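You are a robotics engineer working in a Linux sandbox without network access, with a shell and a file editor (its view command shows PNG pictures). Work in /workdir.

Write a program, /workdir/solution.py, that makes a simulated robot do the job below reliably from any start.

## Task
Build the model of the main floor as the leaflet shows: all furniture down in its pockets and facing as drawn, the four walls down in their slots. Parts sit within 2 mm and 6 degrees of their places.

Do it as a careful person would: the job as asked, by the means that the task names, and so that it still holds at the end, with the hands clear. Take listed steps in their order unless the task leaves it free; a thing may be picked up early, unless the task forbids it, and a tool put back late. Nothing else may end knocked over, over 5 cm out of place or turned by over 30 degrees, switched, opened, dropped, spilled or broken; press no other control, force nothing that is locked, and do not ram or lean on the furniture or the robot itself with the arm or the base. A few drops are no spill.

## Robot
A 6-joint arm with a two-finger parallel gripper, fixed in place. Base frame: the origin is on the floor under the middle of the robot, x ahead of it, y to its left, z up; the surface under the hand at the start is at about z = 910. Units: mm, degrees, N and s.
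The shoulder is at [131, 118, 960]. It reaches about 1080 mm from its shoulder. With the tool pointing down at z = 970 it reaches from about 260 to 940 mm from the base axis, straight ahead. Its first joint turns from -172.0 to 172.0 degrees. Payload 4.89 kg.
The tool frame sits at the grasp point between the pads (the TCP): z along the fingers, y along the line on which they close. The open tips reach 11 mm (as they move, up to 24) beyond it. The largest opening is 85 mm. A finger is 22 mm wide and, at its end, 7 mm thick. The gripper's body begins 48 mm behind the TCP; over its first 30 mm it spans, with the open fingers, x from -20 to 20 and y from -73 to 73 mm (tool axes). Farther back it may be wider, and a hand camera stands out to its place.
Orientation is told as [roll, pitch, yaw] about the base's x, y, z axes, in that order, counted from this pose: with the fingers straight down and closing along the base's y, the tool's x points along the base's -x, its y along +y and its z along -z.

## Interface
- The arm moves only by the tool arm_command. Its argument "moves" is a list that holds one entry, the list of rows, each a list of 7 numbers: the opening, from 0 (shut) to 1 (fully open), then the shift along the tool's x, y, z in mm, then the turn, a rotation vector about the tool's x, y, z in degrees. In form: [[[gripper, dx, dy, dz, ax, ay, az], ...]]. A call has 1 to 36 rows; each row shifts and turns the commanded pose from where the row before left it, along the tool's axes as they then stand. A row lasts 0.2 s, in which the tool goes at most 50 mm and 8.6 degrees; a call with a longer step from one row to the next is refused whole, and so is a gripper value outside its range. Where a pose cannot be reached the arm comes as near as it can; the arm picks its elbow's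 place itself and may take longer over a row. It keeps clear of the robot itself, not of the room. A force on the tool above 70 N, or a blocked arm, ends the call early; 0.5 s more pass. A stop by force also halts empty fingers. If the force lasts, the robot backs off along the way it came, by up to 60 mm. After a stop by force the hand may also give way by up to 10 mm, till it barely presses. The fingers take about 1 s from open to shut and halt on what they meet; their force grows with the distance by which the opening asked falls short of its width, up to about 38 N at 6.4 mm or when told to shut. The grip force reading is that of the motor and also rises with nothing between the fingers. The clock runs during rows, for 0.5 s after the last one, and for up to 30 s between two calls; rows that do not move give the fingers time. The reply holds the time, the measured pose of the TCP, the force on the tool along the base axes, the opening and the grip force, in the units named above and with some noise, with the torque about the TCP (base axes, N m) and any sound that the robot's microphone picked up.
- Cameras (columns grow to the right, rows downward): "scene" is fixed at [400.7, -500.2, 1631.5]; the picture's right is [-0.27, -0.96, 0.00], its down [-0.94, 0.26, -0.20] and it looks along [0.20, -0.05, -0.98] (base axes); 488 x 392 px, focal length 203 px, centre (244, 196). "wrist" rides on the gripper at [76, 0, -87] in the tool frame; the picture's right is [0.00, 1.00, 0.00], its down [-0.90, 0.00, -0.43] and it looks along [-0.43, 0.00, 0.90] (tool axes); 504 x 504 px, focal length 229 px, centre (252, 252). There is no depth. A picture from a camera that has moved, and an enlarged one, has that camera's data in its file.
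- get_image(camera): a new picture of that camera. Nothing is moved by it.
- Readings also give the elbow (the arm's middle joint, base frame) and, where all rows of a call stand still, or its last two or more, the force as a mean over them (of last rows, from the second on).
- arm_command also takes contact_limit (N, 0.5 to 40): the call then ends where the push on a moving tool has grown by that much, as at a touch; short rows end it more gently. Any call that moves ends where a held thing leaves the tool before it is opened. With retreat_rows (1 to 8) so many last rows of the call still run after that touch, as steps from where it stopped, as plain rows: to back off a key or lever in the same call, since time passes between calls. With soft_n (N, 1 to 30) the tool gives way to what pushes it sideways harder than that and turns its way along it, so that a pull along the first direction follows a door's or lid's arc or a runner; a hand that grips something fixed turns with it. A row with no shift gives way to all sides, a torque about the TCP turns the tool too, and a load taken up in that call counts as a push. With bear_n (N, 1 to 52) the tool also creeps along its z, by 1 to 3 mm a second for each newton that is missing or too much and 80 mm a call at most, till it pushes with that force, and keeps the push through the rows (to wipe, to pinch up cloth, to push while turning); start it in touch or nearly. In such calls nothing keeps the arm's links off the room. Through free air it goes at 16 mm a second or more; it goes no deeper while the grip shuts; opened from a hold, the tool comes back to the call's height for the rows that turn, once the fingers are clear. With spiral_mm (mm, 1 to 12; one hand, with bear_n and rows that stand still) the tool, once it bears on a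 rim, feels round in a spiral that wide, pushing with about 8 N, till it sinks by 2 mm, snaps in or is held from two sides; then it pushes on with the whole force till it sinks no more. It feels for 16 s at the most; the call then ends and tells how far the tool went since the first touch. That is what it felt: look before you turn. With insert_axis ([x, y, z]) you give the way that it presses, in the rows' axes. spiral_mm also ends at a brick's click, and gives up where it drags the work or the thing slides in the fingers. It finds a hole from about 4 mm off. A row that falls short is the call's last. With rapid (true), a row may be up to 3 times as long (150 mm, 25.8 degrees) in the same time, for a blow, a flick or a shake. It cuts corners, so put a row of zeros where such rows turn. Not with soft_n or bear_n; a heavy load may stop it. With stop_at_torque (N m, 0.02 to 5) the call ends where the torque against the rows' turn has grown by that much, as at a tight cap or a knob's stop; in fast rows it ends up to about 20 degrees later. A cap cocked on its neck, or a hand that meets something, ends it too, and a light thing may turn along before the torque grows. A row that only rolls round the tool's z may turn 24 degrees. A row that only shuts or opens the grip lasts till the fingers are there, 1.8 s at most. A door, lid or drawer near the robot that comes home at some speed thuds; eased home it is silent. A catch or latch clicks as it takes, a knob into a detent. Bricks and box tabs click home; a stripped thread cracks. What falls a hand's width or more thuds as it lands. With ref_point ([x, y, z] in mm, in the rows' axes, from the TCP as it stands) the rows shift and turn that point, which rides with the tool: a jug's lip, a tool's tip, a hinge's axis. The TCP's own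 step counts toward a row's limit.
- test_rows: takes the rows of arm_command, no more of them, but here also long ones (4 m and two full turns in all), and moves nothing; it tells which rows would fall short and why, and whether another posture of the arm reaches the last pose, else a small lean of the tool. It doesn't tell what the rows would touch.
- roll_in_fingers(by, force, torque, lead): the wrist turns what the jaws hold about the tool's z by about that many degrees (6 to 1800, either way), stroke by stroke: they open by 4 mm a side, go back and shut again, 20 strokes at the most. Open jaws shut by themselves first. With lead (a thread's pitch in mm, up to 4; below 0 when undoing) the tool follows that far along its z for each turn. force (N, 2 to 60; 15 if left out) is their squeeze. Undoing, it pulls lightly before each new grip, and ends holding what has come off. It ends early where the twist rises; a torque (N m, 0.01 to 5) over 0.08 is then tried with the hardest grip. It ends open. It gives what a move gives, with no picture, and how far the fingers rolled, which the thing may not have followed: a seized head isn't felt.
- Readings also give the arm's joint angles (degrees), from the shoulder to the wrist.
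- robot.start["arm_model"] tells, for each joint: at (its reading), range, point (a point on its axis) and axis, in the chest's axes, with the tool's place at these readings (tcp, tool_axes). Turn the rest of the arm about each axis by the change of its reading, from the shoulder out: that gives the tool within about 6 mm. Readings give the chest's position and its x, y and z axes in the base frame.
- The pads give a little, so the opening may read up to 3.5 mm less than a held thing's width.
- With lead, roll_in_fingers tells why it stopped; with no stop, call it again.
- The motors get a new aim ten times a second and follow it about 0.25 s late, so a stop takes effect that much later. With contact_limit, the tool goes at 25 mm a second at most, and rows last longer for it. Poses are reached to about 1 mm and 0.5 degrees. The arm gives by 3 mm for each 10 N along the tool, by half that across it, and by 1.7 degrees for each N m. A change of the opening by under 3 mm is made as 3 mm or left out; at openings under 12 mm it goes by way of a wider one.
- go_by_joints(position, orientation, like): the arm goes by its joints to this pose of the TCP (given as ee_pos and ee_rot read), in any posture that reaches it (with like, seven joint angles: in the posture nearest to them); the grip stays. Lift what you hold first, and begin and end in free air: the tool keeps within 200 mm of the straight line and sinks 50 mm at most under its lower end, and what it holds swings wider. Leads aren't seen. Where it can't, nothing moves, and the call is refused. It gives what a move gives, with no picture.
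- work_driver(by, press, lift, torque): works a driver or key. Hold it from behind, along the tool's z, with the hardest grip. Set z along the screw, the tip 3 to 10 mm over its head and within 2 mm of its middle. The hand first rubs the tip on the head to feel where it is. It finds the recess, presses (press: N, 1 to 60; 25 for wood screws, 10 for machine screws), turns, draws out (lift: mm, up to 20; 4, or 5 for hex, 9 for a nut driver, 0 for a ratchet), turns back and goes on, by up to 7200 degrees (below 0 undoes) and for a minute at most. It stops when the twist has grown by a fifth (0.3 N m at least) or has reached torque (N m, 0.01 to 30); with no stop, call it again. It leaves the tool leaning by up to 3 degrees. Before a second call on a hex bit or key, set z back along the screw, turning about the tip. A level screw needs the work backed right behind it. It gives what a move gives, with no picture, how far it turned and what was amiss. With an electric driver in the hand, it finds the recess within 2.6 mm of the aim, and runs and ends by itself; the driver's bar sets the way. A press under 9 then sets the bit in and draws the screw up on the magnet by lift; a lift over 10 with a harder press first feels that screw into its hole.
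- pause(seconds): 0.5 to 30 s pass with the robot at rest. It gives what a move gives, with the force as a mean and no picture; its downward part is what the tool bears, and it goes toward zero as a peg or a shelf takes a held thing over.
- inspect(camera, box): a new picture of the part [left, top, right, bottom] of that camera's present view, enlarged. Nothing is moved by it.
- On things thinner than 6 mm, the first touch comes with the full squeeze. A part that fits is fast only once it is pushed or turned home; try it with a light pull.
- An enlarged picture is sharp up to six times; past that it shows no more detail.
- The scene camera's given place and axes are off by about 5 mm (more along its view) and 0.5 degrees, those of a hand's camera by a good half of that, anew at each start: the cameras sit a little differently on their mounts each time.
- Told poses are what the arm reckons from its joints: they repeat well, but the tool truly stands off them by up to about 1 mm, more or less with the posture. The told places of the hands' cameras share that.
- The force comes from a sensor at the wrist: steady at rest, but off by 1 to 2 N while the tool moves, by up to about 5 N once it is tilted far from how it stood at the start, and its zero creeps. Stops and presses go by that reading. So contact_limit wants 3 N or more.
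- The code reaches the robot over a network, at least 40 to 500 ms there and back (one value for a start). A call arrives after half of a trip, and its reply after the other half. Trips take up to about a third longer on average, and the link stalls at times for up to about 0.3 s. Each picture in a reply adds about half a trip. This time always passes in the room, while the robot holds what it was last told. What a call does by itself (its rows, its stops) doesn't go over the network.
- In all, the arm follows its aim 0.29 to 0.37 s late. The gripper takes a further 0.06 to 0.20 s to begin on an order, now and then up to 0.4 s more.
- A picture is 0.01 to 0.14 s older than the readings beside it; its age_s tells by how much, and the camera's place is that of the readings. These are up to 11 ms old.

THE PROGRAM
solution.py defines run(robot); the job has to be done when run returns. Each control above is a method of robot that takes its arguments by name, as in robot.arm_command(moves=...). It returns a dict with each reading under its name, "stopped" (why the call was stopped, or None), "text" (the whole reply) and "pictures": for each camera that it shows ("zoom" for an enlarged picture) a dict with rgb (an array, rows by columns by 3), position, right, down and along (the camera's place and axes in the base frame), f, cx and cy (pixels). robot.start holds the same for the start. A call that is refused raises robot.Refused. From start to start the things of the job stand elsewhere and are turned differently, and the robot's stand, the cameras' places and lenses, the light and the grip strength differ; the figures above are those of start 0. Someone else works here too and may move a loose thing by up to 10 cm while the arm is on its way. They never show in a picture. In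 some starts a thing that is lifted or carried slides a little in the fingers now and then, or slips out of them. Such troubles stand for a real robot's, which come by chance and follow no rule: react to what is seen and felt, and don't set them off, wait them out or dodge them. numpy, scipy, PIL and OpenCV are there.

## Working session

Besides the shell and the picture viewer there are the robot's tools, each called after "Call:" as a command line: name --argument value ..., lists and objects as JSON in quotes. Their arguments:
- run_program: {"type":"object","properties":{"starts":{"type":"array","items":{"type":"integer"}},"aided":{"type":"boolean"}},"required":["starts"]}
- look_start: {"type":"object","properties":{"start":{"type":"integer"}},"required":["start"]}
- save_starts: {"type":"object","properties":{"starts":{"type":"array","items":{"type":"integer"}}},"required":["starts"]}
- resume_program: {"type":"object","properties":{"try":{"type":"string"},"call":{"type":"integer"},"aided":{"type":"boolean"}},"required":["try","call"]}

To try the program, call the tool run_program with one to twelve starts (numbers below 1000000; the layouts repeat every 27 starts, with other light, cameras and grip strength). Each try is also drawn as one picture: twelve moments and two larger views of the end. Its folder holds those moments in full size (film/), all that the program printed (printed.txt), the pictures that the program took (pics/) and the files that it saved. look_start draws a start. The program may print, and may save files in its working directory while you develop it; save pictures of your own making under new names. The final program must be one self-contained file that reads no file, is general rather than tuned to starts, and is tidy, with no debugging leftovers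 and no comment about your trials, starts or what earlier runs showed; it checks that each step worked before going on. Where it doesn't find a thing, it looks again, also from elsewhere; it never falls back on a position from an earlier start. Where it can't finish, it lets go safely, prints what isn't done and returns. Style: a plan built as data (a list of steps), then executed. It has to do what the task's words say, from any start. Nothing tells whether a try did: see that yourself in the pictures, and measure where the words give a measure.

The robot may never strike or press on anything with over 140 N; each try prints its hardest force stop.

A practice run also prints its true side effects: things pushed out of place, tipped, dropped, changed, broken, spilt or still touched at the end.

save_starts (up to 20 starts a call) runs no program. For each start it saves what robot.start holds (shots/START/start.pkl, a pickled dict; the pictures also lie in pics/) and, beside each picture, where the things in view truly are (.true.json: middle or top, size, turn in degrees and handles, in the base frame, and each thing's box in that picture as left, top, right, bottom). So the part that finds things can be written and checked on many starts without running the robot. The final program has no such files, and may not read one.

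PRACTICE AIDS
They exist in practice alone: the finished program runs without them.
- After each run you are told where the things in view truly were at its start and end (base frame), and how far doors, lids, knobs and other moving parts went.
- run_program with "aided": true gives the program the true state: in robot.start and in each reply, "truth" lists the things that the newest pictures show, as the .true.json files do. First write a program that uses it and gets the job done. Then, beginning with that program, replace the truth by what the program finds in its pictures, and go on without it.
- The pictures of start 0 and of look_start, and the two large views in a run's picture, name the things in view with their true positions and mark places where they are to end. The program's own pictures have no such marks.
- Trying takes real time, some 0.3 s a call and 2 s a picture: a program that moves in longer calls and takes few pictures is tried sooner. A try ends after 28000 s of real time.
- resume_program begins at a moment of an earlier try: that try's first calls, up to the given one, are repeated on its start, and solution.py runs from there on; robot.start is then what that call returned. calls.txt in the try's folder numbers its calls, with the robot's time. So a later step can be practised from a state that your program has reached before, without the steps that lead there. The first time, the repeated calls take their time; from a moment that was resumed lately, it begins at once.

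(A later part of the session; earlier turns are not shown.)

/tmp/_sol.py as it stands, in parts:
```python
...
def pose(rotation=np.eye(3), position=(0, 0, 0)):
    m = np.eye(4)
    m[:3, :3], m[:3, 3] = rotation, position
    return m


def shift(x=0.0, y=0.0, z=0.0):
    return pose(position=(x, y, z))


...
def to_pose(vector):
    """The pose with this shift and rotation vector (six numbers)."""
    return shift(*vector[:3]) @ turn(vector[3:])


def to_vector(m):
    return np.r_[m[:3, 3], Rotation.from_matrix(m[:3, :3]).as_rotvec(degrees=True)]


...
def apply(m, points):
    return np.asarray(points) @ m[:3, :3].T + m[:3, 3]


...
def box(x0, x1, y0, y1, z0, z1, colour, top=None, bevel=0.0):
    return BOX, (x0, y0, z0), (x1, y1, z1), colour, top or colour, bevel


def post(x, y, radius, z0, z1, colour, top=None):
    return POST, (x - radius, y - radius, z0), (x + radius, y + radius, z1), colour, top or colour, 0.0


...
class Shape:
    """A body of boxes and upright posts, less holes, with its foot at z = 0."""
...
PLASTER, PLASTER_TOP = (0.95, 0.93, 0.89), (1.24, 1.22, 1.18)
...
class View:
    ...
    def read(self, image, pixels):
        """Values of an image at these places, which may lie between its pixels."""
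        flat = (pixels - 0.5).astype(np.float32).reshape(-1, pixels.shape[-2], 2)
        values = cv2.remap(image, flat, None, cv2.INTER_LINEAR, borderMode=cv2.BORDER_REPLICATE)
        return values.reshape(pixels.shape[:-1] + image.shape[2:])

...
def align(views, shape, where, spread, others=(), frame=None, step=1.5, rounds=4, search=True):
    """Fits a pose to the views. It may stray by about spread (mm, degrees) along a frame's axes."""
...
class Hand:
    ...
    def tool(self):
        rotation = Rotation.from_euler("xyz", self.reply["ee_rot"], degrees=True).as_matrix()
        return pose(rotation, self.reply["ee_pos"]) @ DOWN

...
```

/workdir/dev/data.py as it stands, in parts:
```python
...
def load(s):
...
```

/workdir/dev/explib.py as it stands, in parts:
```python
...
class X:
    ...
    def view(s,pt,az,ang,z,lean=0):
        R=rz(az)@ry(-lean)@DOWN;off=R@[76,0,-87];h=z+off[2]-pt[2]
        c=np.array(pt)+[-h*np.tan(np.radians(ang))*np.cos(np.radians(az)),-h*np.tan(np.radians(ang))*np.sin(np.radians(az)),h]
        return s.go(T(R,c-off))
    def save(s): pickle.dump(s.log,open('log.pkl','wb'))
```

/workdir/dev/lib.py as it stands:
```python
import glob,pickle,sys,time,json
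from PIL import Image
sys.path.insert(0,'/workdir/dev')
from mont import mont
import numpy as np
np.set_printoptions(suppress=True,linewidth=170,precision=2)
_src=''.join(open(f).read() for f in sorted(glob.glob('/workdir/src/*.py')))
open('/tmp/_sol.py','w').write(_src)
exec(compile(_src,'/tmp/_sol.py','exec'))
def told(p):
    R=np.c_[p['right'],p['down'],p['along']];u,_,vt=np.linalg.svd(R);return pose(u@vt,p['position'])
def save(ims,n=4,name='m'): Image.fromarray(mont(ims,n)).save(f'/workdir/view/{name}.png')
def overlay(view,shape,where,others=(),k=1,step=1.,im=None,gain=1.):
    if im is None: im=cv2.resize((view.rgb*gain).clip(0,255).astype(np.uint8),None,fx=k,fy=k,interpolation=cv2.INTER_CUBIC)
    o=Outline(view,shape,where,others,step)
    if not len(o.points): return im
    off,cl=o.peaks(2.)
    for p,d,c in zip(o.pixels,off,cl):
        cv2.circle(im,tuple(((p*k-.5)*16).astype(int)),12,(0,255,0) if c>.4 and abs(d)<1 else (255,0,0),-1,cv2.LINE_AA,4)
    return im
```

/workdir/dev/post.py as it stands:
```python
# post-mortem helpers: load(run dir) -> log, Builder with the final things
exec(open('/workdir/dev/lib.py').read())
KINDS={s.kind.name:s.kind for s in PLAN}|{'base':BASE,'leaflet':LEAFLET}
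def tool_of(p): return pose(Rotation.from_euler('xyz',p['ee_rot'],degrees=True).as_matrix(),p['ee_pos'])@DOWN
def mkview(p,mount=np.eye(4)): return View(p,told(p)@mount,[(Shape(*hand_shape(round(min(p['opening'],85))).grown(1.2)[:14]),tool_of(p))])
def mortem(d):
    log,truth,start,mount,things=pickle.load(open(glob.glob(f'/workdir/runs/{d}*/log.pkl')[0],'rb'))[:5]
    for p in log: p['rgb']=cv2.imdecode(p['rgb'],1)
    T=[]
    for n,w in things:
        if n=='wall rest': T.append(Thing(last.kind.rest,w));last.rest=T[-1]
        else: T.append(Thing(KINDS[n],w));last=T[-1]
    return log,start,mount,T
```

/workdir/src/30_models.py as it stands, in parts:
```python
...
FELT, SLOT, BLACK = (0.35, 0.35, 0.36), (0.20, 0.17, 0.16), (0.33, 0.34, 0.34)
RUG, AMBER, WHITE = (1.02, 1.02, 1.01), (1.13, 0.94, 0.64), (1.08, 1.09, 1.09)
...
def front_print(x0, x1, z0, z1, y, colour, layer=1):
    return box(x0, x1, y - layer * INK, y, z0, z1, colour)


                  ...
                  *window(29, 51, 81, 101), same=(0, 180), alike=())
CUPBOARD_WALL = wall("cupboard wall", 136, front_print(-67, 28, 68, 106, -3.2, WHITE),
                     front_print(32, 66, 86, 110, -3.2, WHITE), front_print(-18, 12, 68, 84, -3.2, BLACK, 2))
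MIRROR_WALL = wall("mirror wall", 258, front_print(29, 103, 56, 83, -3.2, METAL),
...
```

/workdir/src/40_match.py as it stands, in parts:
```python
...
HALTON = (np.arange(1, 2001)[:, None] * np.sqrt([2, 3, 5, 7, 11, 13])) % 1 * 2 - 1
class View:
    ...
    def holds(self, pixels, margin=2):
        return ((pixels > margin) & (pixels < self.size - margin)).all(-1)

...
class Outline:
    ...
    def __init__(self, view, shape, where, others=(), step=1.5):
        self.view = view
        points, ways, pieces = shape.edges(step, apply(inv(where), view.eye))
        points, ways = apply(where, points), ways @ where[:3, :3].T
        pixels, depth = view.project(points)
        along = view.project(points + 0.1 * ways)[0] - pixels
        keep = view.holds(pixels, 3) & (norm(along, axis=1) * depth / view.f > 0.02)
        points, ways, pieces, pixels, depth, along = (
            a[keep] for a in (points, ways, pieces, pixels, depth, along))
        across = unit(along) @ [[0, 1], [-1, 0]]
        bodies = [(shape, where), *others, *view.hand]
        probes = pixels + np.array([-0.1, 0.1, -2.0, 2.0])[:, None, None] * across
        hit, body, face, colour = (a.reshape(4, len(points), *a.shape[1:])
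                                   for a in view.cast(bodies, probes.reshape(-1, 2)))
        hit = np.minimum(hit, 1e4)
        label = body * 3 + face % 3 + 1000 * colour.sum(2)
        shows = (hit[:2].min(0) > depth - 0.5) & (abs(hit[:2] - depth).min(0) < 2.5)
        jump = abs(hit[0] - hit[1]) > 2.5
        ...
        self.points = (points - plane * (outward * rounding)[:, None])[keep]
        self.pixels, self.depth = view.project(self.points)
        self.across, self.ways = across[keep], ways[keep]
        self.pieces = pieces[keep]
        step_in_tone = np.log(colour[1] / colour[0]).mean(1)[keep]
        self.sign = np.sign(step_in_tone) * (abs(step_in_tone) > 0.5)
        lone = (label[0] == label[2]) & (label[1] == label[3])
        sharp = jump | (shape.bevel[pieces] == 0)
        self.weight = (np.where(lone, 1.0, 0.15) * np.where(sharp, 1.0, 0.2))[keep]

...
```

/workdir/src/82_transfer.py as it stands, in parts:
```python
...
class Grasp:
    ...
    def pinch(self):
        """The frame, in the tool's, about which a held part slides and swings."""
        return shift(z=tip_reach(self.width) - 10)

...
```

Call:
run_program --starts '[1,13,20]'

```text
start 1: the program ran to its end; ended at 552 s after 220 calls; force stops 0; side effects: none; picture: runs/019_start1/film.png
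truly, at the start (base frame, mm): model base middle [660.0, -84.0, 920.0], turned -91.0 degrees; model sink counter middle [491.0, 305.0, 935.0], turned 175.0 degrees; model range middle [786.0, 222.0, 935.0], turned -151.0 degrees; model fridge middle [691.0, -490.0, 947.0], turned 112.0 degrees; model island middle [815.0, 342.0, 931.0], turned 84.0 degrees; model dining table middle [680.0, 331.0, 928.0], turned 62.0 degrees; model chair middle [779.0, -581.0, 931.0], turned 147.0 degrees; model chair middle [915.0, 23.0, 931.0], turned 82.0 degrees; model chair middle [909.0, 341.0, 931.0], turned 18.0 degrees; model sofa middle [963.0, -452.0, 929.0], turned -130.0 degrees; model lamp table middle [503.0, -258.0, 933.0], turned 142.0 degrees; model mirror wall middle [841.0, -142.0, 977.0], turned -86.0 degrees; model cupboard wall middle [847.0, 83.0, 977.0], turned -102.0 degrees; model wide window wall middle [632.0, 232.0, 977.0], turned -7.0 degrees; model three window wall middle [615.0, -376.0, 977.0], turned -1.0 degrees; wall rest middle [615.0, -376.0, 920.0], turned -1.0 degrees
truly, at the end (base frame, mm): model base middle [660.0, -84.0, 920.0], turned -91.0 degrees; model sink counter middle [491.0, 305.0, 935.0], turned 175.0 degrees; model range middle [786.0, 222.0, 935.0], turned -151.0 degrees; model fridge middle [691.0, -490.0, 947.0], turned 112.0 degrees; model island middle [815.0, 342.0, 931.0], turned 84.0 degrees; model dining table middle [680.0, 331.0, 928.0], turned 62.0 degrees; model chair middle [641.0, -467.0, 931.0], turned 71.0 degrees; model chair middle [915.0, 23.0, 931.0], turned 82.0 degrees; model chair middle [909.0, 341.0, 931.0], turned 18.0 degrees; model sofa middle [963.0, -452.0, 929.0], turned -130.0 degrees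; model coffee table middle [814.0, -352.0, 921.0], turned -54.0 degrees; model lamp table middle [503.0, -258.0, 933.0], turned 142.0 degrees; model mirror wall middle [734.0, -155.0, 979.0], turned -91.0 degrees; model cupboard wall middle [736.0, 47.0, 979.0], turned -91.0 degrees; model wide window wall middle [665.0, 122.0, 979.0], turned -1.0 degrees; model three window wall middle [660.0, -294.0, 979.0], turned -1.0 degrees
mirror wall 1.2000000000000002 [-40.     0.   119.44   0.   180.     0.  ] [89.    0.   -2.56]
118 [array([-0.3 ,  0.26, -0.33,  0.28, -0.1 , -0.09])]
cupboard wall 0.0 [  0.     0.   119.44 180.     0.     0.  ] [68.    0.   -2.56]
154 [array([ 0.3 , -1.27, -0.47, -0.49,  0.22,  0.12])]
wide window wall 0.0 [  0.     0.   119.44   0.   180.     0.  ] [66.    0.   -2.56]
189 [array([-0.28,  0.17,  0.04, -0.01,  0.04, -0.13])]
three window wall 0.0 [  0.     0.   119.44   0.   180.     0.  ] [66.    0.   -2.56]
220 [array([-0.51, -1.95,  2.28,  2.02,  0.01, -0.03])]

start 13: the program ran to its end; ended at 399 s after 181 calls; force stops 0; side effects: none; picture: runs/019_start13/film.png
truly, at the start (base frame, mm): model base middle [532.0, 361.0, 920.0], turned -47.0 degrees; model sink counter middle [130.0, 445.0, 935.0], turned -76.0 degrees; model range middle [338.0, 289.0, 935.0], turned -93.0 degrees; model fridge middle [935.0, 138.0, 947.0], turned -15.0 degrees; model island middle [630.0, 601.0, 931.0], turned -52.0 degrees; model dining table middle [248.0, 812.0, 928.0], turned -57.0 degrees; model chair middle [464.0, 247.0, 931.0], turned 9.0 degrees; model chair middle [675.0, 74.0, 931.0], turned -91.0 degrees; model chair middle [406.0, 695.0, 931.0], turned 12.0 degrees; model chair middle [314.0, 655.0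, 931.0], turned -9.0 degrees; model sofa middle [818.0, 88.0, 929.0], turned 29.0 degrees; model coffee table middle [562.0, 145.0, 921.0], turned 122.0 degrees; model lamp table middle [821.0, -67.0, 933.0], turned 12.0 degrees; model mirror wall middle [713.0, 377.0, 977.0], turned -43.0 degrees; model cupboard wall middle [572.0, 537.0, 977.0], turned -35.0 degrees; model wide window wall middle [284.0, 511.0, 977.0], turned 59.0 degrees
truly, at the end (base frame, mm): model base middle [532.0, 361.0, 920.0], turned -47.0 degrees; model sink counter middle [130.0, 445.0, 935.0], turned -76.0 degrees; model range middle [338.0, 289.0, 935.0], turned -93.0 degrees; model fridge middle [935.0, 138.0, 947.0], turned -15.0 degrees; model island middle [630.0, 601.0, 931.0], turned -52.0 degrees; model dining table middle [248.0, 812.0, 928.0], turned -57.0 degrees; model chair middle [464.0, 247.0, 931.0], turned 9.0 degrees; model chair middle [675.0, 74.0, 931.0], turned -91.0 degrees; model chair middle [406.0, 695.0, 931.0], turned 12.0 degrees; model chair middle [314.0, 655.0, 931.0], turned -9.0 degrees; model sofa middle [818.0, 88.0, 929.0], turned 29.0 degrees; model coffee table middle [562.0, 145.0, 921.0], turned 122.0 degrees; model lamp table middle [821.0, -67.0, 933.0], turned 12.0 degrees; model mirror wall middle [635.0, 361.0, 979.0], turned -47.0 degrees; model cupboard wall middle [496.0, 509.0, 979.0], turned -47.0 degrees; model wide window wall middle [394.0, 514.0, 979.0], turned 43.0 degrees
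mirror wall 1.2000000000000002 [-40.     0.   119.44   0.   180.     0.  ] [89.    0.   -2.56]
84 [array([-0.33,  0.29,  0.3 ,  0.52, -0.13, -0.27])]
cupboard wall 0.0 [  0.     0.   119.44   0.   180.     0.  ] [68.    0.   -2.56]
119 [array([ 0.26, -1.02,  0.13, -0.26, -0.  , -0.27])]
wide window wall 0.0 [  0.     0.   119.44   0.   180.     0.  ] [66.    0.   -2.56]
150 [array([0.38, 0.34, 0.14, 0.38, 0.17, 0.01])]
three window wall 0.0 [  0.     0.   119.44   0.   180.     0.  ] [66.    0.   -2.56]
181 [array([ 0.26, -1.49, -0.04, -0.69,  0.02, -0.2 ])]

start 20: the program ran to its end; ended at 412 s after 175 calls; force stops 0; side effects: none; picture: runs/019_start20/film.png
truly, at the start (base frame, mm): model base middle [668.0, 26.0, 920.0], turned -91.0 degrees; model sink counter middle [519.0, 555.0, 935.0], turned -135.0 degrees; model range middle [807.0, 313.0, 935.0], turned 82.0 degrees; model fridge middle [499.0, -62.0, 947.0], turned 60.0 degrees; model island middle [476.0, 380.0, 931.0], turned -177.0 degrees; model dining table middle [493.0, 69.0, 928.0], turned -81.0 degrees; model chair middle [516.0, -173.0, 931.0], turned -57.0 degrees; model chair middle [488.0, -231.0, 931.0], turned -171.0 degrees; model chair middle [765.0, 406.0, 931.0], turned -20.0 degrees; model chair middle [834.0, 443.0, 931.0], turned 15.0 degrees; model sofa middle [566.0, -403.0, 929.0], turned 132.0 degrees; model coffee table middle [855.0, -228.0, 921.0], turned -12.0 degrees; model lamp table middle [674.0, -436.0, 933.0], turned 7.0 degrees; model mirror wall middle [890.0, -50.0, 977.0], turned -75.0 degrees; model cupboard wall middle [859.0, 165.0, 977.0], turned -85.0 degrees; model wide window wall middle [665.0, 305.0, 977.0], turned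 2.0 degrees
truly, at the end (base frame, mm): model base middle [668.0, 26.0, 920.0], turned -91.0 degrees; model sink counter middle [519.0, 555.0, 935.0], turned -135.0 degrees; model range middle [807.0, 313.0, 935.0], turned 82.0 degrees; model fridge middle [499.0, -62.0, 947.0], turned 60.0 degrees; model island middle [476.0, 380.0, 931.0], turned -177.0 degrees; model dining table middle [493.0, 69.0, 928.0], turned -81.0 degrees; model chair middle [516.0, -173.0, 931.0], turned -57.0 degrees; model chair middle [488.0, -231.0, 931.0], turned -171.0 degrees; model chair middle [765.0, 406.0, 931.0], turned -20.0 degrees; model chair middle [834.0, 443.0, 931.0], turned 15.0 degrees; model sofa middle [566.0, -403.0, 929.0], turned 132.0 degrees; model coffee table middle [855.0, -228.0, 921.0], turned -12.0 degrees; model lamp table middle [674.0, -436.0, 933.0], turned 7.0 degrees; model mirror wall middle [743.0, -45.0, 979.0], turned -91.0 degrees; model cupboard wall middle [745.0, 158.0, 979.0], turned -91.0 degrees; model wide window wall middle [673.0, 228.0, 979.0], turned -1.0 degrees
mirror wall 1.2000000000000002 [-40.     0.   119.44   0.   180.     0.  ] [89.    0.   -2.56]
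82 [array([-0.45,  0.47, -0.45,  0.1 , -0.04, -0.14])]
cupboard wall 0.0 [  0.     0.   119.44   0.   180.     0.  ] [68.    0.   -2.56]
113 [array([-0.09, -1.  , -0.73, -0.61,  0.02, -0.04])]
wide window wall 0.0 [  0.     0.   119.44 180.     0.     0.  ] [66.    0.   -2.56]
144 [array([ 0.2 , -0.05, -0.22, -4.04, -0.03,  0.05])]
three window wall 0.0 [  0.     0.   119.44   0.   180.     0.  ] [66.    0.   -2.56]
175 [array([ 0.49,  0.73,  0.84,  0.22, -0.06, -0.02])]
```

```bash
cd /workdir && cat > dev/w1.py <<'E'
exec(open('/workdir/dev/post.py').read())
def data(s):
    log,D,start,mount,things=pickle.load(open(f'/workdir/runs/019_start{s}/log.pkl','rb'))
    for p in log: p['rgb']=cv2.imdecode(p['rgb'],1)
    return log,D,mount
E
cat > /tmp/a.py <<'E'
exec(open('/workdir/dev/w1.py').read())
ims=[]
for s,ks in ((1,(0,2)),(13,(4,5)),(20,(8,9))):
    log,D,mount=data(s)
    for k in ks:
        tag,name,n,g=D[k]
        for p in log[n:n+3]:
            v=mkview(p,mount);ims.append(cv2.resize(overlay(v,KINDS[name].shape,tool_of(p)@inv(g),step=1.5),(260,260),interpolation=cv2.INTER_AREA))
save(ims,6)
E
python3 /tmp/a.py
```

```text
(no output)
```

View /workdir/view/m.png

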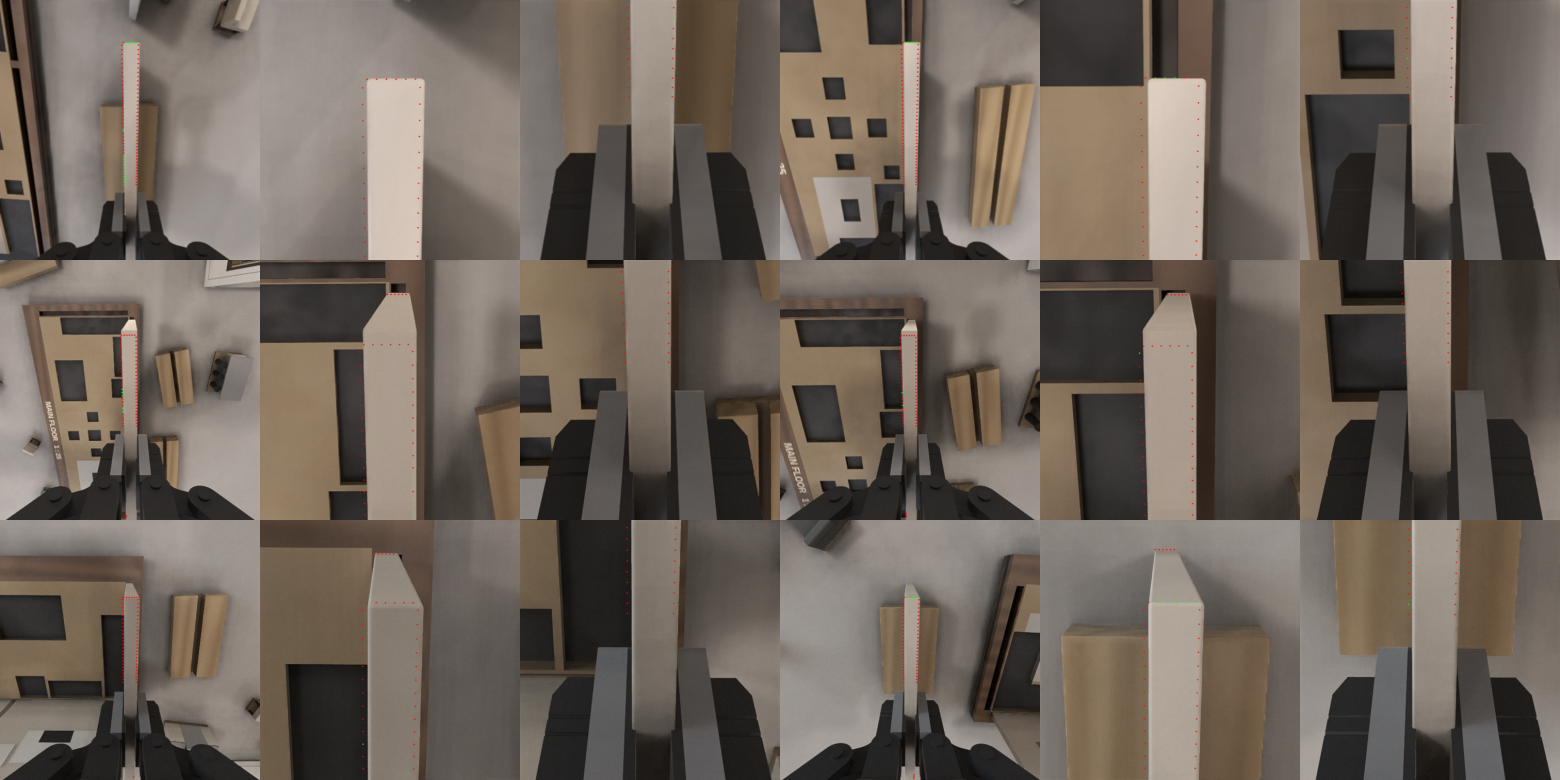

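```bash
cd /workdir && cat > /tmp/a.py <<'E'
exec(open('/workdir/dev/w1.py').read())
rng=np.random.default_rng(0)
for s in (1,13,20):
    log,D,mount=data(s)
    for tag,name,n,g in D:
        vs=[mkview(p,mount) for p in log[n:n+3]];tool=tool_of(log[n]);sh=KINDS[name].shape;W=tool@inv(g);pinch=tool@shift(z=14.4)
        m=align(vs[:1],sh,W,(1,.5,1,.3,1,.3),(),pinch,1.)
        m=align(vs,sh,m.pose,(.5,.2,1,.1,1,.1),(),pinch,.4)
        m=align(vs,sh,m.pose,(5,.5,5,.3,5,.3),(),pinch,.4,rounds=8,search=False)
        print(s,tag,name[:6],to_vector(inv(pinch)@m.pose@inv(W)@pinch),round(m.support,2),round(m.count))
E
python3 /tmp/a.py
```

```text
1 grip mirror [-0.2   0.18 -1.62  0.02 -0.71  0.18] 0.94 488
1 look mirror [-0.29  0.47 -1.17  0.05 -0.67  0.21] 0.91 492
1 look mirror [-0.21  0.37 -1.16  0.05 -0.39  0.22] 0.96 492
1 grip cupboa [ 0.32  0.05 -2.74 -0.   -0.33  0.24] 0.87 414
1 look cupboa [ 1.17 -0.02 -1.4  -0.    1.56  0.27] 0.77 427
1 look cupboa [ 0.54  0.08 -3.65  0.01  0.    0.3 ] 0.9 407
1 grip wide w [ 0.07  0.44 -0.83  0.04 -0.17  0.2 ] 0.87 383
1 look wide w [-0.58  0.49  1.73  0.02  0.1   0.17] 0.66 393
1 look wide w [ 0.33  0.4  -1.41  0.07 -0.17  0.3 ] 0.89 387
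1 grip three  [ 0.29  0.32 -0.48  0.03 -0.06  0.2 ] 0.95 417
1 look three  [ 0.12  0.42 -1.41  0.04 -0.05  0.28] 0.84 407
1 look three  [ 0.29  0.5  -1.27  0.05  0.48  0.23] 0.94 407
13 grip mirror [ 0.2  -0.   -1.35  0.01 -0.36  0.16] 0.98 488
13 look mirror [-0.3   0.27 -1.75  0.03 -0.6   0.21] 0.94 484
13 look mirror [-0.13  0.09 -1.64  0.01 -0.34  0.22] 0.94 484
13 grip cupboa [-0.08  0.17 -1.02  0.02 -0.41  0.24] 0.88 429
13 look cupboa [ 0.34  0.2  -1.07  0.03  0.05  0.18] 0.86 432
13 look cupboa [ 0.84  0.23 -1.73  0.03 -0.16  0.24] 0.86 435
13 grip wide w [ 0.15 -0.68 -0.71 -0.06  0.23  0.25] 0.91 427
13 look wide w [ 0.29 -0.18 -0.74 -0.01  0.97  0.13] 0.79 407
13 look wide w [ 0.08 -0.86 -1.31 -0.07  0.16  0.22] 0.9 424
13 grip three  [ 0.69 -1.05  0.81 -0.01  1.31  0.22] 0.86 414
13 look three  [ 0.32 -0.36 -0.67 -0.05 -0.02  0.26] 0.82 389
13 look three  [-0.09 -0.87 -0.81 -0.09 -0.02  0.25] 0.92 377
20 grip mirror [-0.23  0.59 -1.19  0.05 -0.31  0.04] 0.94 485
20 look mirror [-0.11  0.4  -0.9   0.04  0.26 -0.03] 0.95 485
20 look mirror [ 0.05  0.34 -0.86  0.03  0.01 -0.  ] 0.95 485
20 grip cupboa [ 1.05  0.16 -4.52  0.01  1.44 -0.14] 0.86 385
20 look cupboa [ 1.63  0.36 -4.19  0.04  2.63 -0.06] 0.83 385
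20 look cupboa [ 1.31  0.18 -4.35  0.01  2.51 -0.08] 0.84 381
20 grip wide w [-0.16  0.06 -0.58  0.    0.29  0.  ] 0.92 408
20 look wide w [ 0.1   0.44  0.3   0.05  1.56 -0.03] 0.85 412
20 look wide w [-0.27  0.54 -0.97  0.06  0.3   0.  ] 0.92 413
20 grip three  [-0.01  0.36 -0.34  0.03 -0.11  0.08] 0.94 406
20 look three  [ 0.38  0.72  1.33  0.07  1.93 -0.09] 0.7 431
20 look three  [-0.01  0.16 -0.66  0.02 -0.11  0.19] 0.87 408
```

```bash
cd /workdir && cat > /tmp/a.py <<'E'
exec(open('/workdir/dev/w1.py').read())
ims=[]
for s,ks in ((1,(4,7)),(13,(9,)),(20,(3,4,10))):
    log,D,mount=data(s)
    for k in ks:
        tag,name,n,g=D[k]
        vs=[mkview(p,mount) for p in log[n:n+3]];tool=tool_of(log[n]);sh=KINDS[name].shape;W=tool@inv(g);pinch=tool@shift(z=14.4)
        m=align(vs[:1],sh,W,(1,.5,1,.3,1,.3),(),pinch,1.)
        m=align(vs,sh,m.pose,(.5,.2,1,.1,1,.1),(),pinch,.4)
        m=align(vs,sh,m.pose,(5,.5,5,.3,5,.3),(),pinch,.4,rounds=8,search=False)
        ims.append(cv2.resize(overlay(vs[1],sh,m.pose,step=.8,k=2)[:760,330:700],(246,506),interpolation=cv2.INTER_AREA))
save(ims,6)
E
python3 /tmp/a.py
```

```text
(no output)
```

View /workdir/view/m.png

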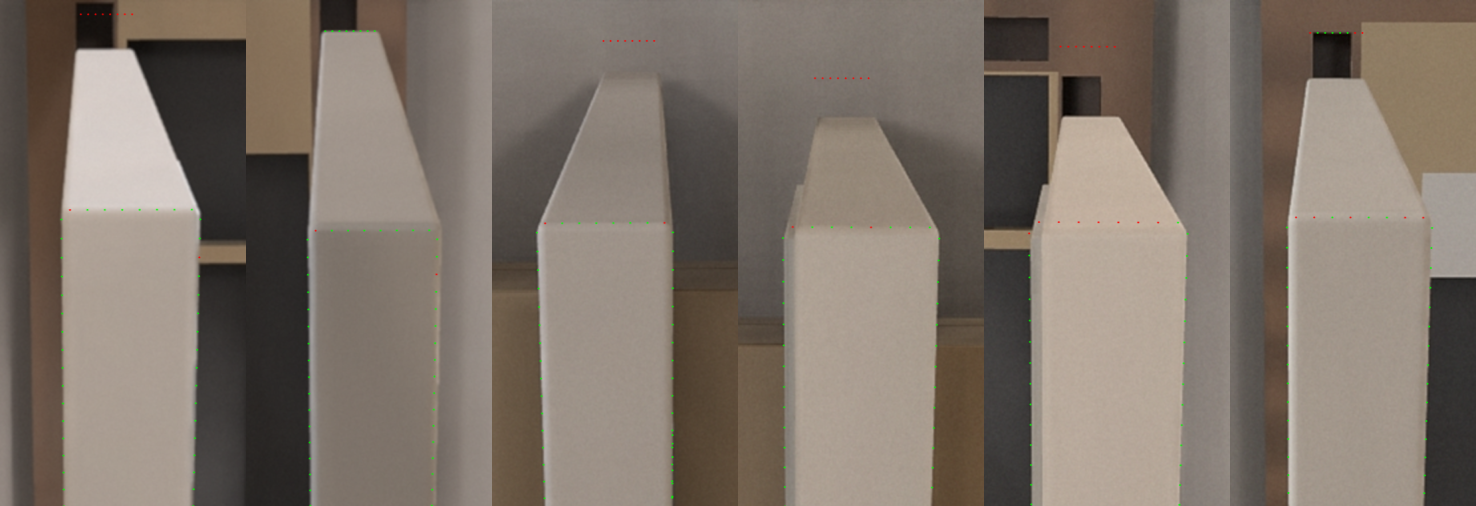

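```bash
cd /workdir && python3 - <<'E'
p='src/40_match.py';s=open(p).read()
s=s.replace('''        keep = view.holds(pixels, 3) & (norm(along, axis=1) * depth / view.f > 0.02)
        points, ways, pieces, pixels, depth, along = (
            a[keep] for a in (points, ways, pieces, pixels, depth, along))
''','''        length = 10 * norm(along, axis=1) * depth / view.f      # falls to 0 for an edge seen end-on
        keep = view.holds(pixels, 3) & (length > 0.02)
        points, ways, pieces, pixels, depth, along, length = (
            a[keep] for a in (points, ways, pieces, pixels, depth, along, length))
''')
s=s.replace('''(np.where(lone, 1.0, 0.15) * np.where(sharp, 1.0, 0.2))[keep]''','''(np.where(lone, 1.0, 0.15) * np.where(sharp, 1.0, 0.2) * np.minimum(length / 0.25, 1))[keep]''')
open(p,'w').write(s)
p='src/30_models.py';s=open(p).read()
s=s.replace('''front_print(-67, 28, 68, 106, -3.2, WHITE),
                     front_print(32, 66, 86, 110, -3.2, WHITE), front_print(-18, 12, 68, 84, -3.2, BLACK, 2))''','''box(-67, 28, -4.1, -3, 68, 106, WHITE),
                     box(32, 66, -4.1, -3, 86, 110, WHITE), front_print(-18, 12, 68, 84, -4.2, BLACK))''')
open(p,'w').write(s)
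E
cat > /tmp/a.py <<'E'
exec(open('/workdir/dev/w1.py').read())
rng=np.random.default_rng(0)
def est(vs,sh,W,pinch):
    ms=[align(vs[:1],sh,pinch@to_pose(sl)@inv(pinch)@W,(2.5,.4,2,.15,2,.3),(),pinch,1.,rounds=3) for sl in np.vstack([np.zeros(6),HALTON[:30]*(10,0,8,0,8,0)])]
    m=max(ms,key=lambda m:m.evidence);a=m.pose
    ms=[align(vs,sh,pinch@to_pose(sl)@inv(pinch)@a,(.7,.1,1.5,.05,.8,.1),(),pinch,.5,rounds=3) for sl in np.vstack([np.zeros(6),HALTON[:6]*(1,0,3,0,1.5,0)])]
    m=max(ms,key=lambda m:m.evidence)
    return a,m
for s in map(int,sys.argv[1:]):
    log,D,mount=data(s)
    for tag,name,n,g in D:
        vs=[mkview(p,mount) for p in log[n:n+3]];tool=tool_of(log[n]);sh=KINDS[name].shape;W=tool@inv(g);pinch=tool@shift(z=14.4)
        t=time.time();sl=rng.uniform(-1,1,6)*(7,0,7,0,6,0)
        a,m=est(vs,sh,pinch@to_pose(sl)@inv(pinch)@W,pinch)
        f=lambda p:to_vector(inv(pinch)@p@inv(W)@pinch)[[0,2,4]]
        print(s,tag,name[:6],f(a),f(m.pose),round(m.support,2),round(m.count),round(time.time()-t,1))
E
export OMP_NUM_THREADS=1; python3 /tmp/a.py 1 13 >/tmp/a.txt & python3 /tmp/a.py 20; wait; cat /tmp/a.txt
```

```text
20 grip mirror [-0.59 -2.39 -0.71] [-0.2  -1.02 -0.16] 0.94 388 2.9
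20 look mirror [ 9.72 -0.1   1.96] [ 9.54 -0.55  0.89] 0.89 436 3.0
20 look mirror [ 0.05 -1.    0.78] [ 0.1  -0.61  0.22] 0.95 388 2.9
20 grip cupboa [-0.27  2.14 -0.03] [-0.14 -0.15 -0.09] 0.63 818 4.9
20 look cupboa [-0.4   3.09  0.09] [-0.48  3.09  0.13] 0.64 855 4.9
20 look cupboa [-0.24  1.02  0.3 ] [-0.06 -0.45  0.02] 0.64 825 4.8
20 grip wide w [-0.17 -0.5   0.19] [-0.18 -0.75  0.14] 0.91 619 4.2
20 look wide w [-0.14 -0.85  0.04] [-0.31 -0.88  0.2 ] 0.89 610 3.8
20 look wide w [-0.25 -0.5   0.22] [-0.29 -1.04  0.19] 0.92 622 4.1
20 grip three  [-0.13 -0.43 -0.23] [-0.29 -0.33 -0.18] 0.9 594 4.7
20 look three  [-0.36 -0.51 -0.05] [-0.44 -0.65 -0.13] 0.78 633 4.6
20 look three  [-0.21 -0.79 -0.17] [-0.34 -0.7  -0.13] 0.84 617 5.2
1 grip mirror [-0.73 -5.05 -2.25] [-0.32 -2.25 -1.19] 0.94 389 3.0
1 look mirror [-0.49 -2.91 -1.26] [-0.27 -1.1  -0.59] 0.91 393 2.9
1 look mirror [-0.11 -0.71 -0.04] [-0.22 -1.19 -0.39] 0.96 393 2.9
1 grip cupboa [ 0.32 -0.03  0.3 ] [0.13 2.72 0.15] 0.77 752 5.4
1 look cupboa [ 0.56 -0.08  0.44] [ 0.49  2.6  -0.05] 0.74 742 5.3
1 look cupboa [ 0.71 -5.99 -0.29] [ 0.49 -3.57 -0.02] 0.78 687 4.9
1 grip wide w [-0.09 -0.63  0.09] [-0.12 -0.72 -0.04] 0.89 715 4.1
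1 look wide w [-0.04 -0.88 -0.25] [-0.2  -1.08 -0.05] 0.84 725 3.6
1 look wide w [ 0.33 -1.61 -0.11] [ 0.03 -1.28  0.  ] 0.93 726 4.1
1 grip three  [ 0.18 -0.88 -0.29] [-0.03 -0.46  0.01] 0.9 745 4.9
1 look three  [-0.37 -1.81  0.1 ] [-0.7  -1.23  0.26] 0.85 768 4.8
1 look three  [-0.45 -1.53  0.93] [-0.29 -1.24  0.08] 0.92 725 4.8
13 grip mirror [0.63 0.43 1.54] [ 0.31 -0.83  0.09] 0.97 398 2.7
13 look mirror [ 0.23 -0.07  1.67] [-0.23 -1.38 -0.24] 0.94 392 2.7
13 look mirror [-0.04 -1.42  0.09] [-0.09 -1.44 -0.19] 0.94 394 2.5
13 grip cupboa [ 1.23 -0.86 -0.5 ] [ 1.46 -1.34 -0.83] 0.71 599 4.9
13 look cupboa [ 1.56 -0.68 -0.47] [ 1.43 -1.45 -0.6 ] 0.74 610 4.8
13 look cupboa [ 1.61 -1.39 -0.7 ] [ 1.61 -2.04 -0.7 ] 0.73 605 4.5
13 grip wide w [ 0.13 -1.01  0.15] [ 0.14 -0.79  0.15] 0.92 710 3.8
13 look wide w [ 0.09 -2.08  0.08] [-0.06 -1.33  0.14] 0.88 689 3.6
13 look wide w [ 0.23 -2.49 -0.02] [ 0.06 -1.42  0.07] 0.93 706 3.7
13 grip three  [-0.03 -0.8  -0.32] [-0.03 -0.58 -0.31] 0.85 650 4.4
13 look three  [ 0.35 -2.91 -0.31] [ 0.06 -1.05 -0.06] 0.82 666 4.4
13 look three  [-0.2  -0.61  0.23] [-0.33 -0.76  0.07] 0.94 686 4.3
```

```bash
cd /workdir && sed -i 's/m\.evidence/m.support/g; s/print(s,tag,name\[:6\],f(a),f(m.pose)/print(s,name[:3],f(a).round(1),f(m.pose).round(1)/; s/default_rng(0)/default_rng(1)/' /tmp/a.py && export OMP_NUM_THREADS=1; python3 /tmp/a.py 1 13 >/tmp/a.txt & python3 /tmp/a.py 20 20; wait; cat /tmp/a.txt
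```

```text
20 mir [-0.9 -4.3 -2.4] [-0.3 -1.6 -0.6] 0.93 384 2.6
20 mir [-0.4 -2.4 -0.5] [-0.2 -1.2 -0. ] 0.95 384 2.7
20 mir [-0.4 -3.4 -1.5] [ 0.  -1.1 -0.2] 0.96 388 2.4
20 cup [-0.3  2.9  0. ] [-0.4  3.3  0.1] 0.65 841 5.0
20 cup [-1.3  1.2 -3.7] [-0.8  1.6 -2. ] 0.55 688 4.8
20 cup [-0.2  3.2  0.1] [-0.3  3.1  0.1] 0.67 849 4.6
20 wid [-0.1 -1.6  0.1] [-0.2 -0.8  0.1] 0.91 619 3.9
20 wid [-0.1 -1.5 -0.1] [-0.3 -0.9  0.2] 0.89 608 3.7
20 wid [-0.2 -1.6  0. ] [-0.3 -1.1  0.2] 0.92 615 3.7
20 thr [-0.1 -0.5 -0.2] [-0.3 -0.3 -0.2] 0.9 593 4.6
20 thr [-0.4 -0.7  0. ] [-0.4 -0.7 -0.1] 0.78 632 4.7
20 thr [-0.2 -0.7 -0.4] [-0.3 -0.7 -0.1] 0.84 617 4.4
20 mir [-0.7 -2.8 -1.3] [-0.3 -1.4 -0.5] 0.94 384 2.6
20 mir [-0.6 -3.3 -1.1] [-0.2 -1.2 -0. ] 0.95 384 2.9
20 mir [-0.3 -2.6 -0.7] [ 0.1 -0.8  0.1] 0.95 388 2.9
20 cup [-0.3  3.3  0. ] [-0.4  3.4  0.1] 0.65 846 5.1
20 cup [-0.2  2.2 -0.2] [-0.5  3.1  0.1] 0.63 853 5.3
20 cup [-0.1  1.9 -0. ] [-0.3  3.1  0.1] 0.66 850 5.0
20 wid [-0.1 -1.6  0.1] [-0.2 -0.8  0.1] 0.91 618 3.6
20 wid [-0.1 -2.3 -0.1] [-0.3 -1.   0.2] 0.89 608 3.8
20 wid [-0.2 -2.4 -0. ] [-0.3 -1.1  0.2] 0.92 614 3.9
20 thr [-0.1 -0.8 -0.3] [-0.3 -0.3 -0.2] 0.9 593 4.7
20 thr [-0.3 -0.3 -0.1] [-0.4 -0.6 -0.1] 0.78 631 4.7
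20 thr [-1.9 -8.2 -8.1] [-1.6 -7.  -6.5] 0.79 298 3.8
1 mir [-1.  -6.7 -4.1] [-0.7 -4.3 -2.7] 0.92 388 2.5
1 mir [-0.4 -2.6 -0.8] [-0.4 -1.7 -1.1] 0.91 393 2.6
1 mir [-0.3 -1.9 -0.8] [-0.2 -1.3 -0.5] 0.96 393 2.3
1 cup [ 0.4 -1.   0.2] [ 0.4 -2.4 -0. ] 0.8 668 4.8
1 cup [ 0.7 -2.   0.2] [ 0.6 -2.7 -0.1] 0.76 693 4.8
1 cup [ 0.7 -5.3 -0.2] [ 0.5 -3.6 -0. ] 0.78 686 4.5
1 wid [ 0.  -2.4 -0.2] [-0.1 -0.8 -0.1] 0.9 715 3.9
1 wid [ 0.  -1.5 -0.4] [-0.2 -1.1 -0. ] 0.83 725 3.6
1 wid [ 0.4 -2.2 -0.3] [ 0.  -1.3 -0. ] 0.93 726 3.6
1 thr [ 0.2 -0.8 -0.2] [ 0.  -0.6 -0.1] 0.9 737 4.8
1 thr [-0.3 -3.  -0.1] [-0.6 -1.4  0.1] 0.85 758 4.8
1 thr [ 0.  -1.7 -0.2] [-0.3 -1.4  0.1] 0.92 725 4.9
13 mir [ 0.1 -2.  -0.7] [ 0.1 -1.7 -0.7] 0.98 394 2.7
13 mir [-0.1 -1.7  0.4] [-0.3 -1.8 -0.6] 0.94 390 2.9
13 mir [-0.1 -1.8  0.3] [-0.2 -1.8 -0.4] 0.94 390 2.7
13 cup [ 1.5 -0.3 -0.9] [ 1.5 -1.3 -0.8] 0.72 602 4.9
13 cup [ 1.6 -1.5 -0.5] [ 1.4 -1.5 -0.6] 0.74 610 5.0
13 cup [ 1.7 -2.9 -0.8] [ 1.6 -2.1 -0.7] 0.73 606 5.2
13 wid [ 0.2 -2.5  0. ] [ 0.1 -0.9  0.1] 0.92 709 3.7
13 wid [ 0.1 -2.6  0.1] [-0.1 -1.4  0.1] 0.88 689 3.5
13 wid [ 0.3 -3.7 -0.2] [ 0.1 -1.5  0.1] 0.93 705 3.8
13 thr [-0.  -0.1 -0.3] [ 0.1 -0.6 -0.4] 0.86 645 4.5
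13 thr [ 0.3 -2.2 -0.2] [ 0.1 -1.  -0.1] 0.82 667 4.6
13 thr [-0.1 -1.6  0.1] [-0.3 -0.8  0.1] 0.94 686 4.1
```

```bash
cd /workdir && cat > /tmp/b.py <<'E'
exec(open('/workdir/dev/w1.py').read())
ims=[]
for s,ks in ((1,(3,5)),(13,(3,5)),(20,(3,5))):
    log,D,mount=data(s)
    for k in ks:
        tag,name,n,g=D[k]
        vs=[mkview(p,mount) for p in log[n:n+3]];tool=tool_of(log[n]);sh=KINDS[name].shape;W=tool@inv(g);pinch=tool@shift(z=14.4)
        m=align(vs[:1],sh,W,(.7,.5,.1,.15,.3,.3),(),pinch,1.)
        m=align(vs,sh,m.pose,(.3,.2,.1,.05,.2,.1),(),pinch,.5)
        print(g[:3,0],apply(inv(m.pose),vs[0].eye))
        ims.append(cv2.resize(overlay(vs[1],sh,m.pose,step=1.5,k=3)[60:900,530:1000],(250,447),interpolation=cv2.INTER_AREA))
        ims.append(cv2.resize(vs[1].rgb[20:300,177:333],(250,447),interpolation=cv2.INTER_CUBIC))
save(ims[::2]+ims[1::2],6)
E
python3 /tmp/b.py
```

```text
[1. 0. 0.] [ 79.3    2.   207.47]
[1. 0. 0.] [ 78.75   1.84 208.  ]
[-1.  0. -0.] [-75.51   1.8  206.74]
[-1.  0. -0.] [-75.84   1.82 207.09]
[-1.  0.  0.] [-75.13  -1.54 202.65]
[-1.  0.  0.] [-75.32  -1.71 202.38]
```

View /workdir/view/m.png

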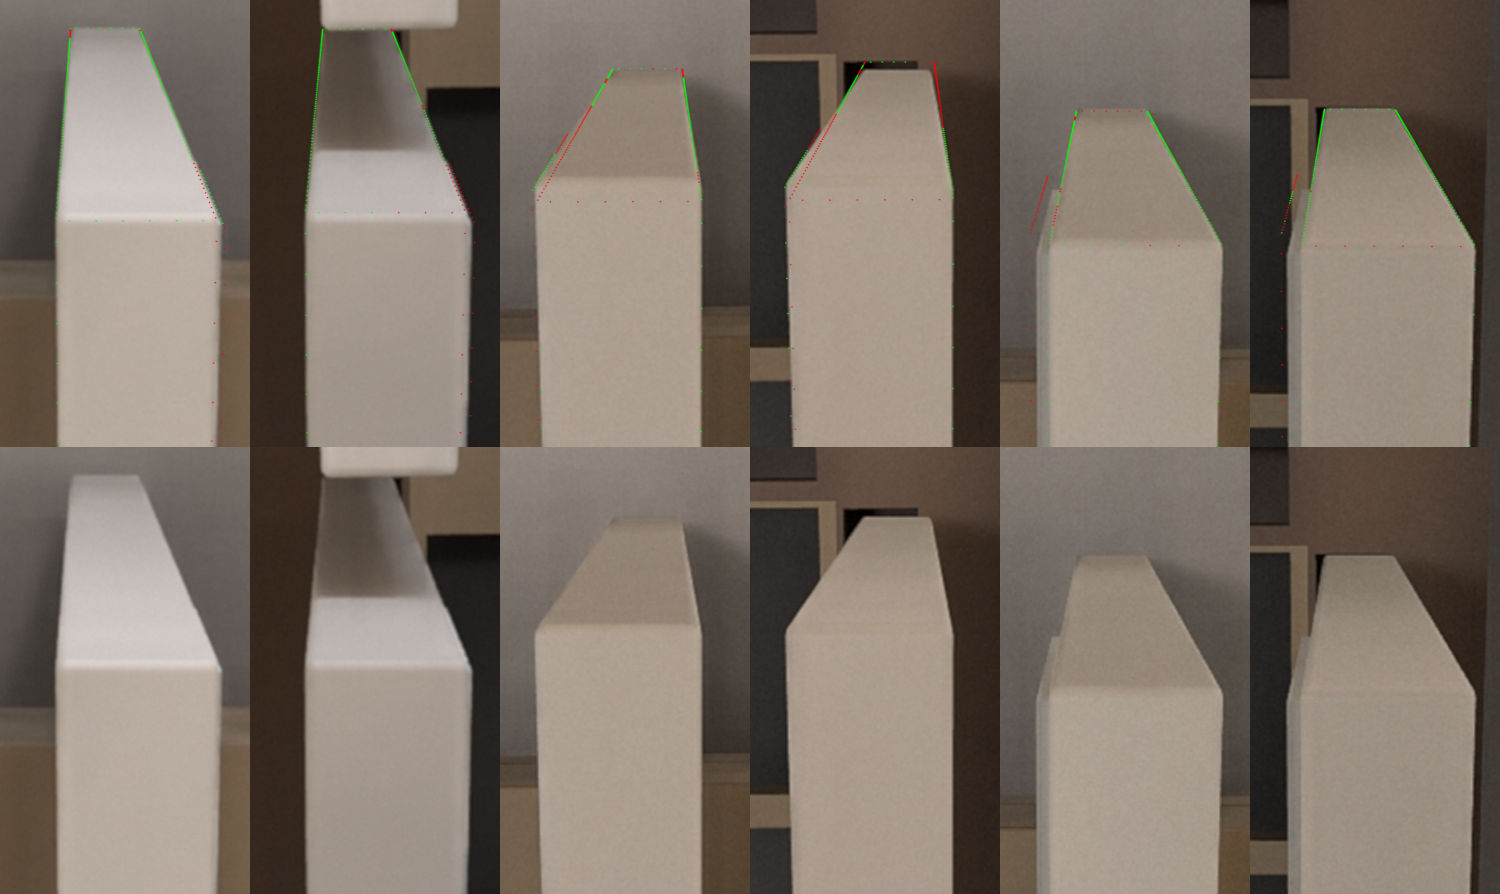

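```bash
cd /workdir && cat > /tmp/b.py <<'E'
exec(open('/workdir/dev/w1.py').read())
DD={s:data(s) for s in (1,13,20)}
for th in map(float,sys.argv[1:]):
  sh=Shape(box(-68,68,-3,3,0,122,PLASTER,PLASTER_TOP),box(-67,28,-3-th,-3,68,106,WHITE),box(32,66,-3-th,-3,86,110,WHITE));o=[]
  for s in DD:
    log,D,mount=DD[s]
    for k in (3,5):
        tag,name,n,g=D[k]
        vs=[mkview(p,mount) for p in log[n:n+3]];tool=tool_of(log[n]);W=tool@inv(g);pinch=tool@shift(z=14.4)
        a=align(vs[:1],sh,W,(.7,.5,.5,.15,.3,.3),(),pinch,1.).pose
        m=max([align(vs,sh,pinch@to_pose(sl)@inv(pinch)@a,(.7,.1,1.5,.05,.8,.1),(),pinch,.5,rounds=3) for sl in np.vstack([np.zeros(6),HALTON[:5]*(1,0,3,0,1,0)])],key=lambda m:m.evidence)
        o.append('%s %.2f'%(to_vector(inv(pinch)@m.pose@inv(W)@pinch)[[0,2,4]].round(1),m.support))
  print(th,*o)
E
export OMP_NUM_THREADS=1; python3 /tmp/b.py .3 .5 >/tmp/a.txt & python3 /tmp/b.py .65 .8; wait; cat /tmp/a.txt
```

```text
0.65 [ 0.4 -2.2 -0. ] 0.90 [ 0.5 -3.5 -0. ] 0.89 [ 1.5 -1.2 -0.7] 0.89 [ 1.6 -2.1 -0.7] 0.90 [-0.2 -0.2 -0. ] 0.74 [-0.  -0.6 -0. ] 0.75
0.8 [ 0.3 -1.1  0.1] 0.92 [ 0.4 -2.6  0. ] 0.89 [ 1.5 -1.3 -0.8] 0.89 [ 1.6 -2.  -0.7] 0.91 [-0.1 -0.4 -0. ] 0.78 [-0.  -0.7 -0. ] 0.79
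0.3 [ 0.4 -2.2 -0. ] 0.90 [ 0.5 -3.5 -0. ] 0.89 [ 1.5 -1.4 -0.8] 0.89 [ 1.6 -2.1 -0.7] 0.90 [-0.2 -0.2 -0. ] 0.77 [-0.1 -0.  -0. ] 0.83
0.5 [ 0.4 -2.2 -0. ] 0.90 [ 0.5 -3.5 -0. ] 0.89 [ 1.5 -1.3 -0.7] 0.89 [ 1.6 -2.1 -0.7] 0.90 [-0.1 -0.2 -0. ] 0.71 [-0.  -0.6 -0. ] 0.72
```

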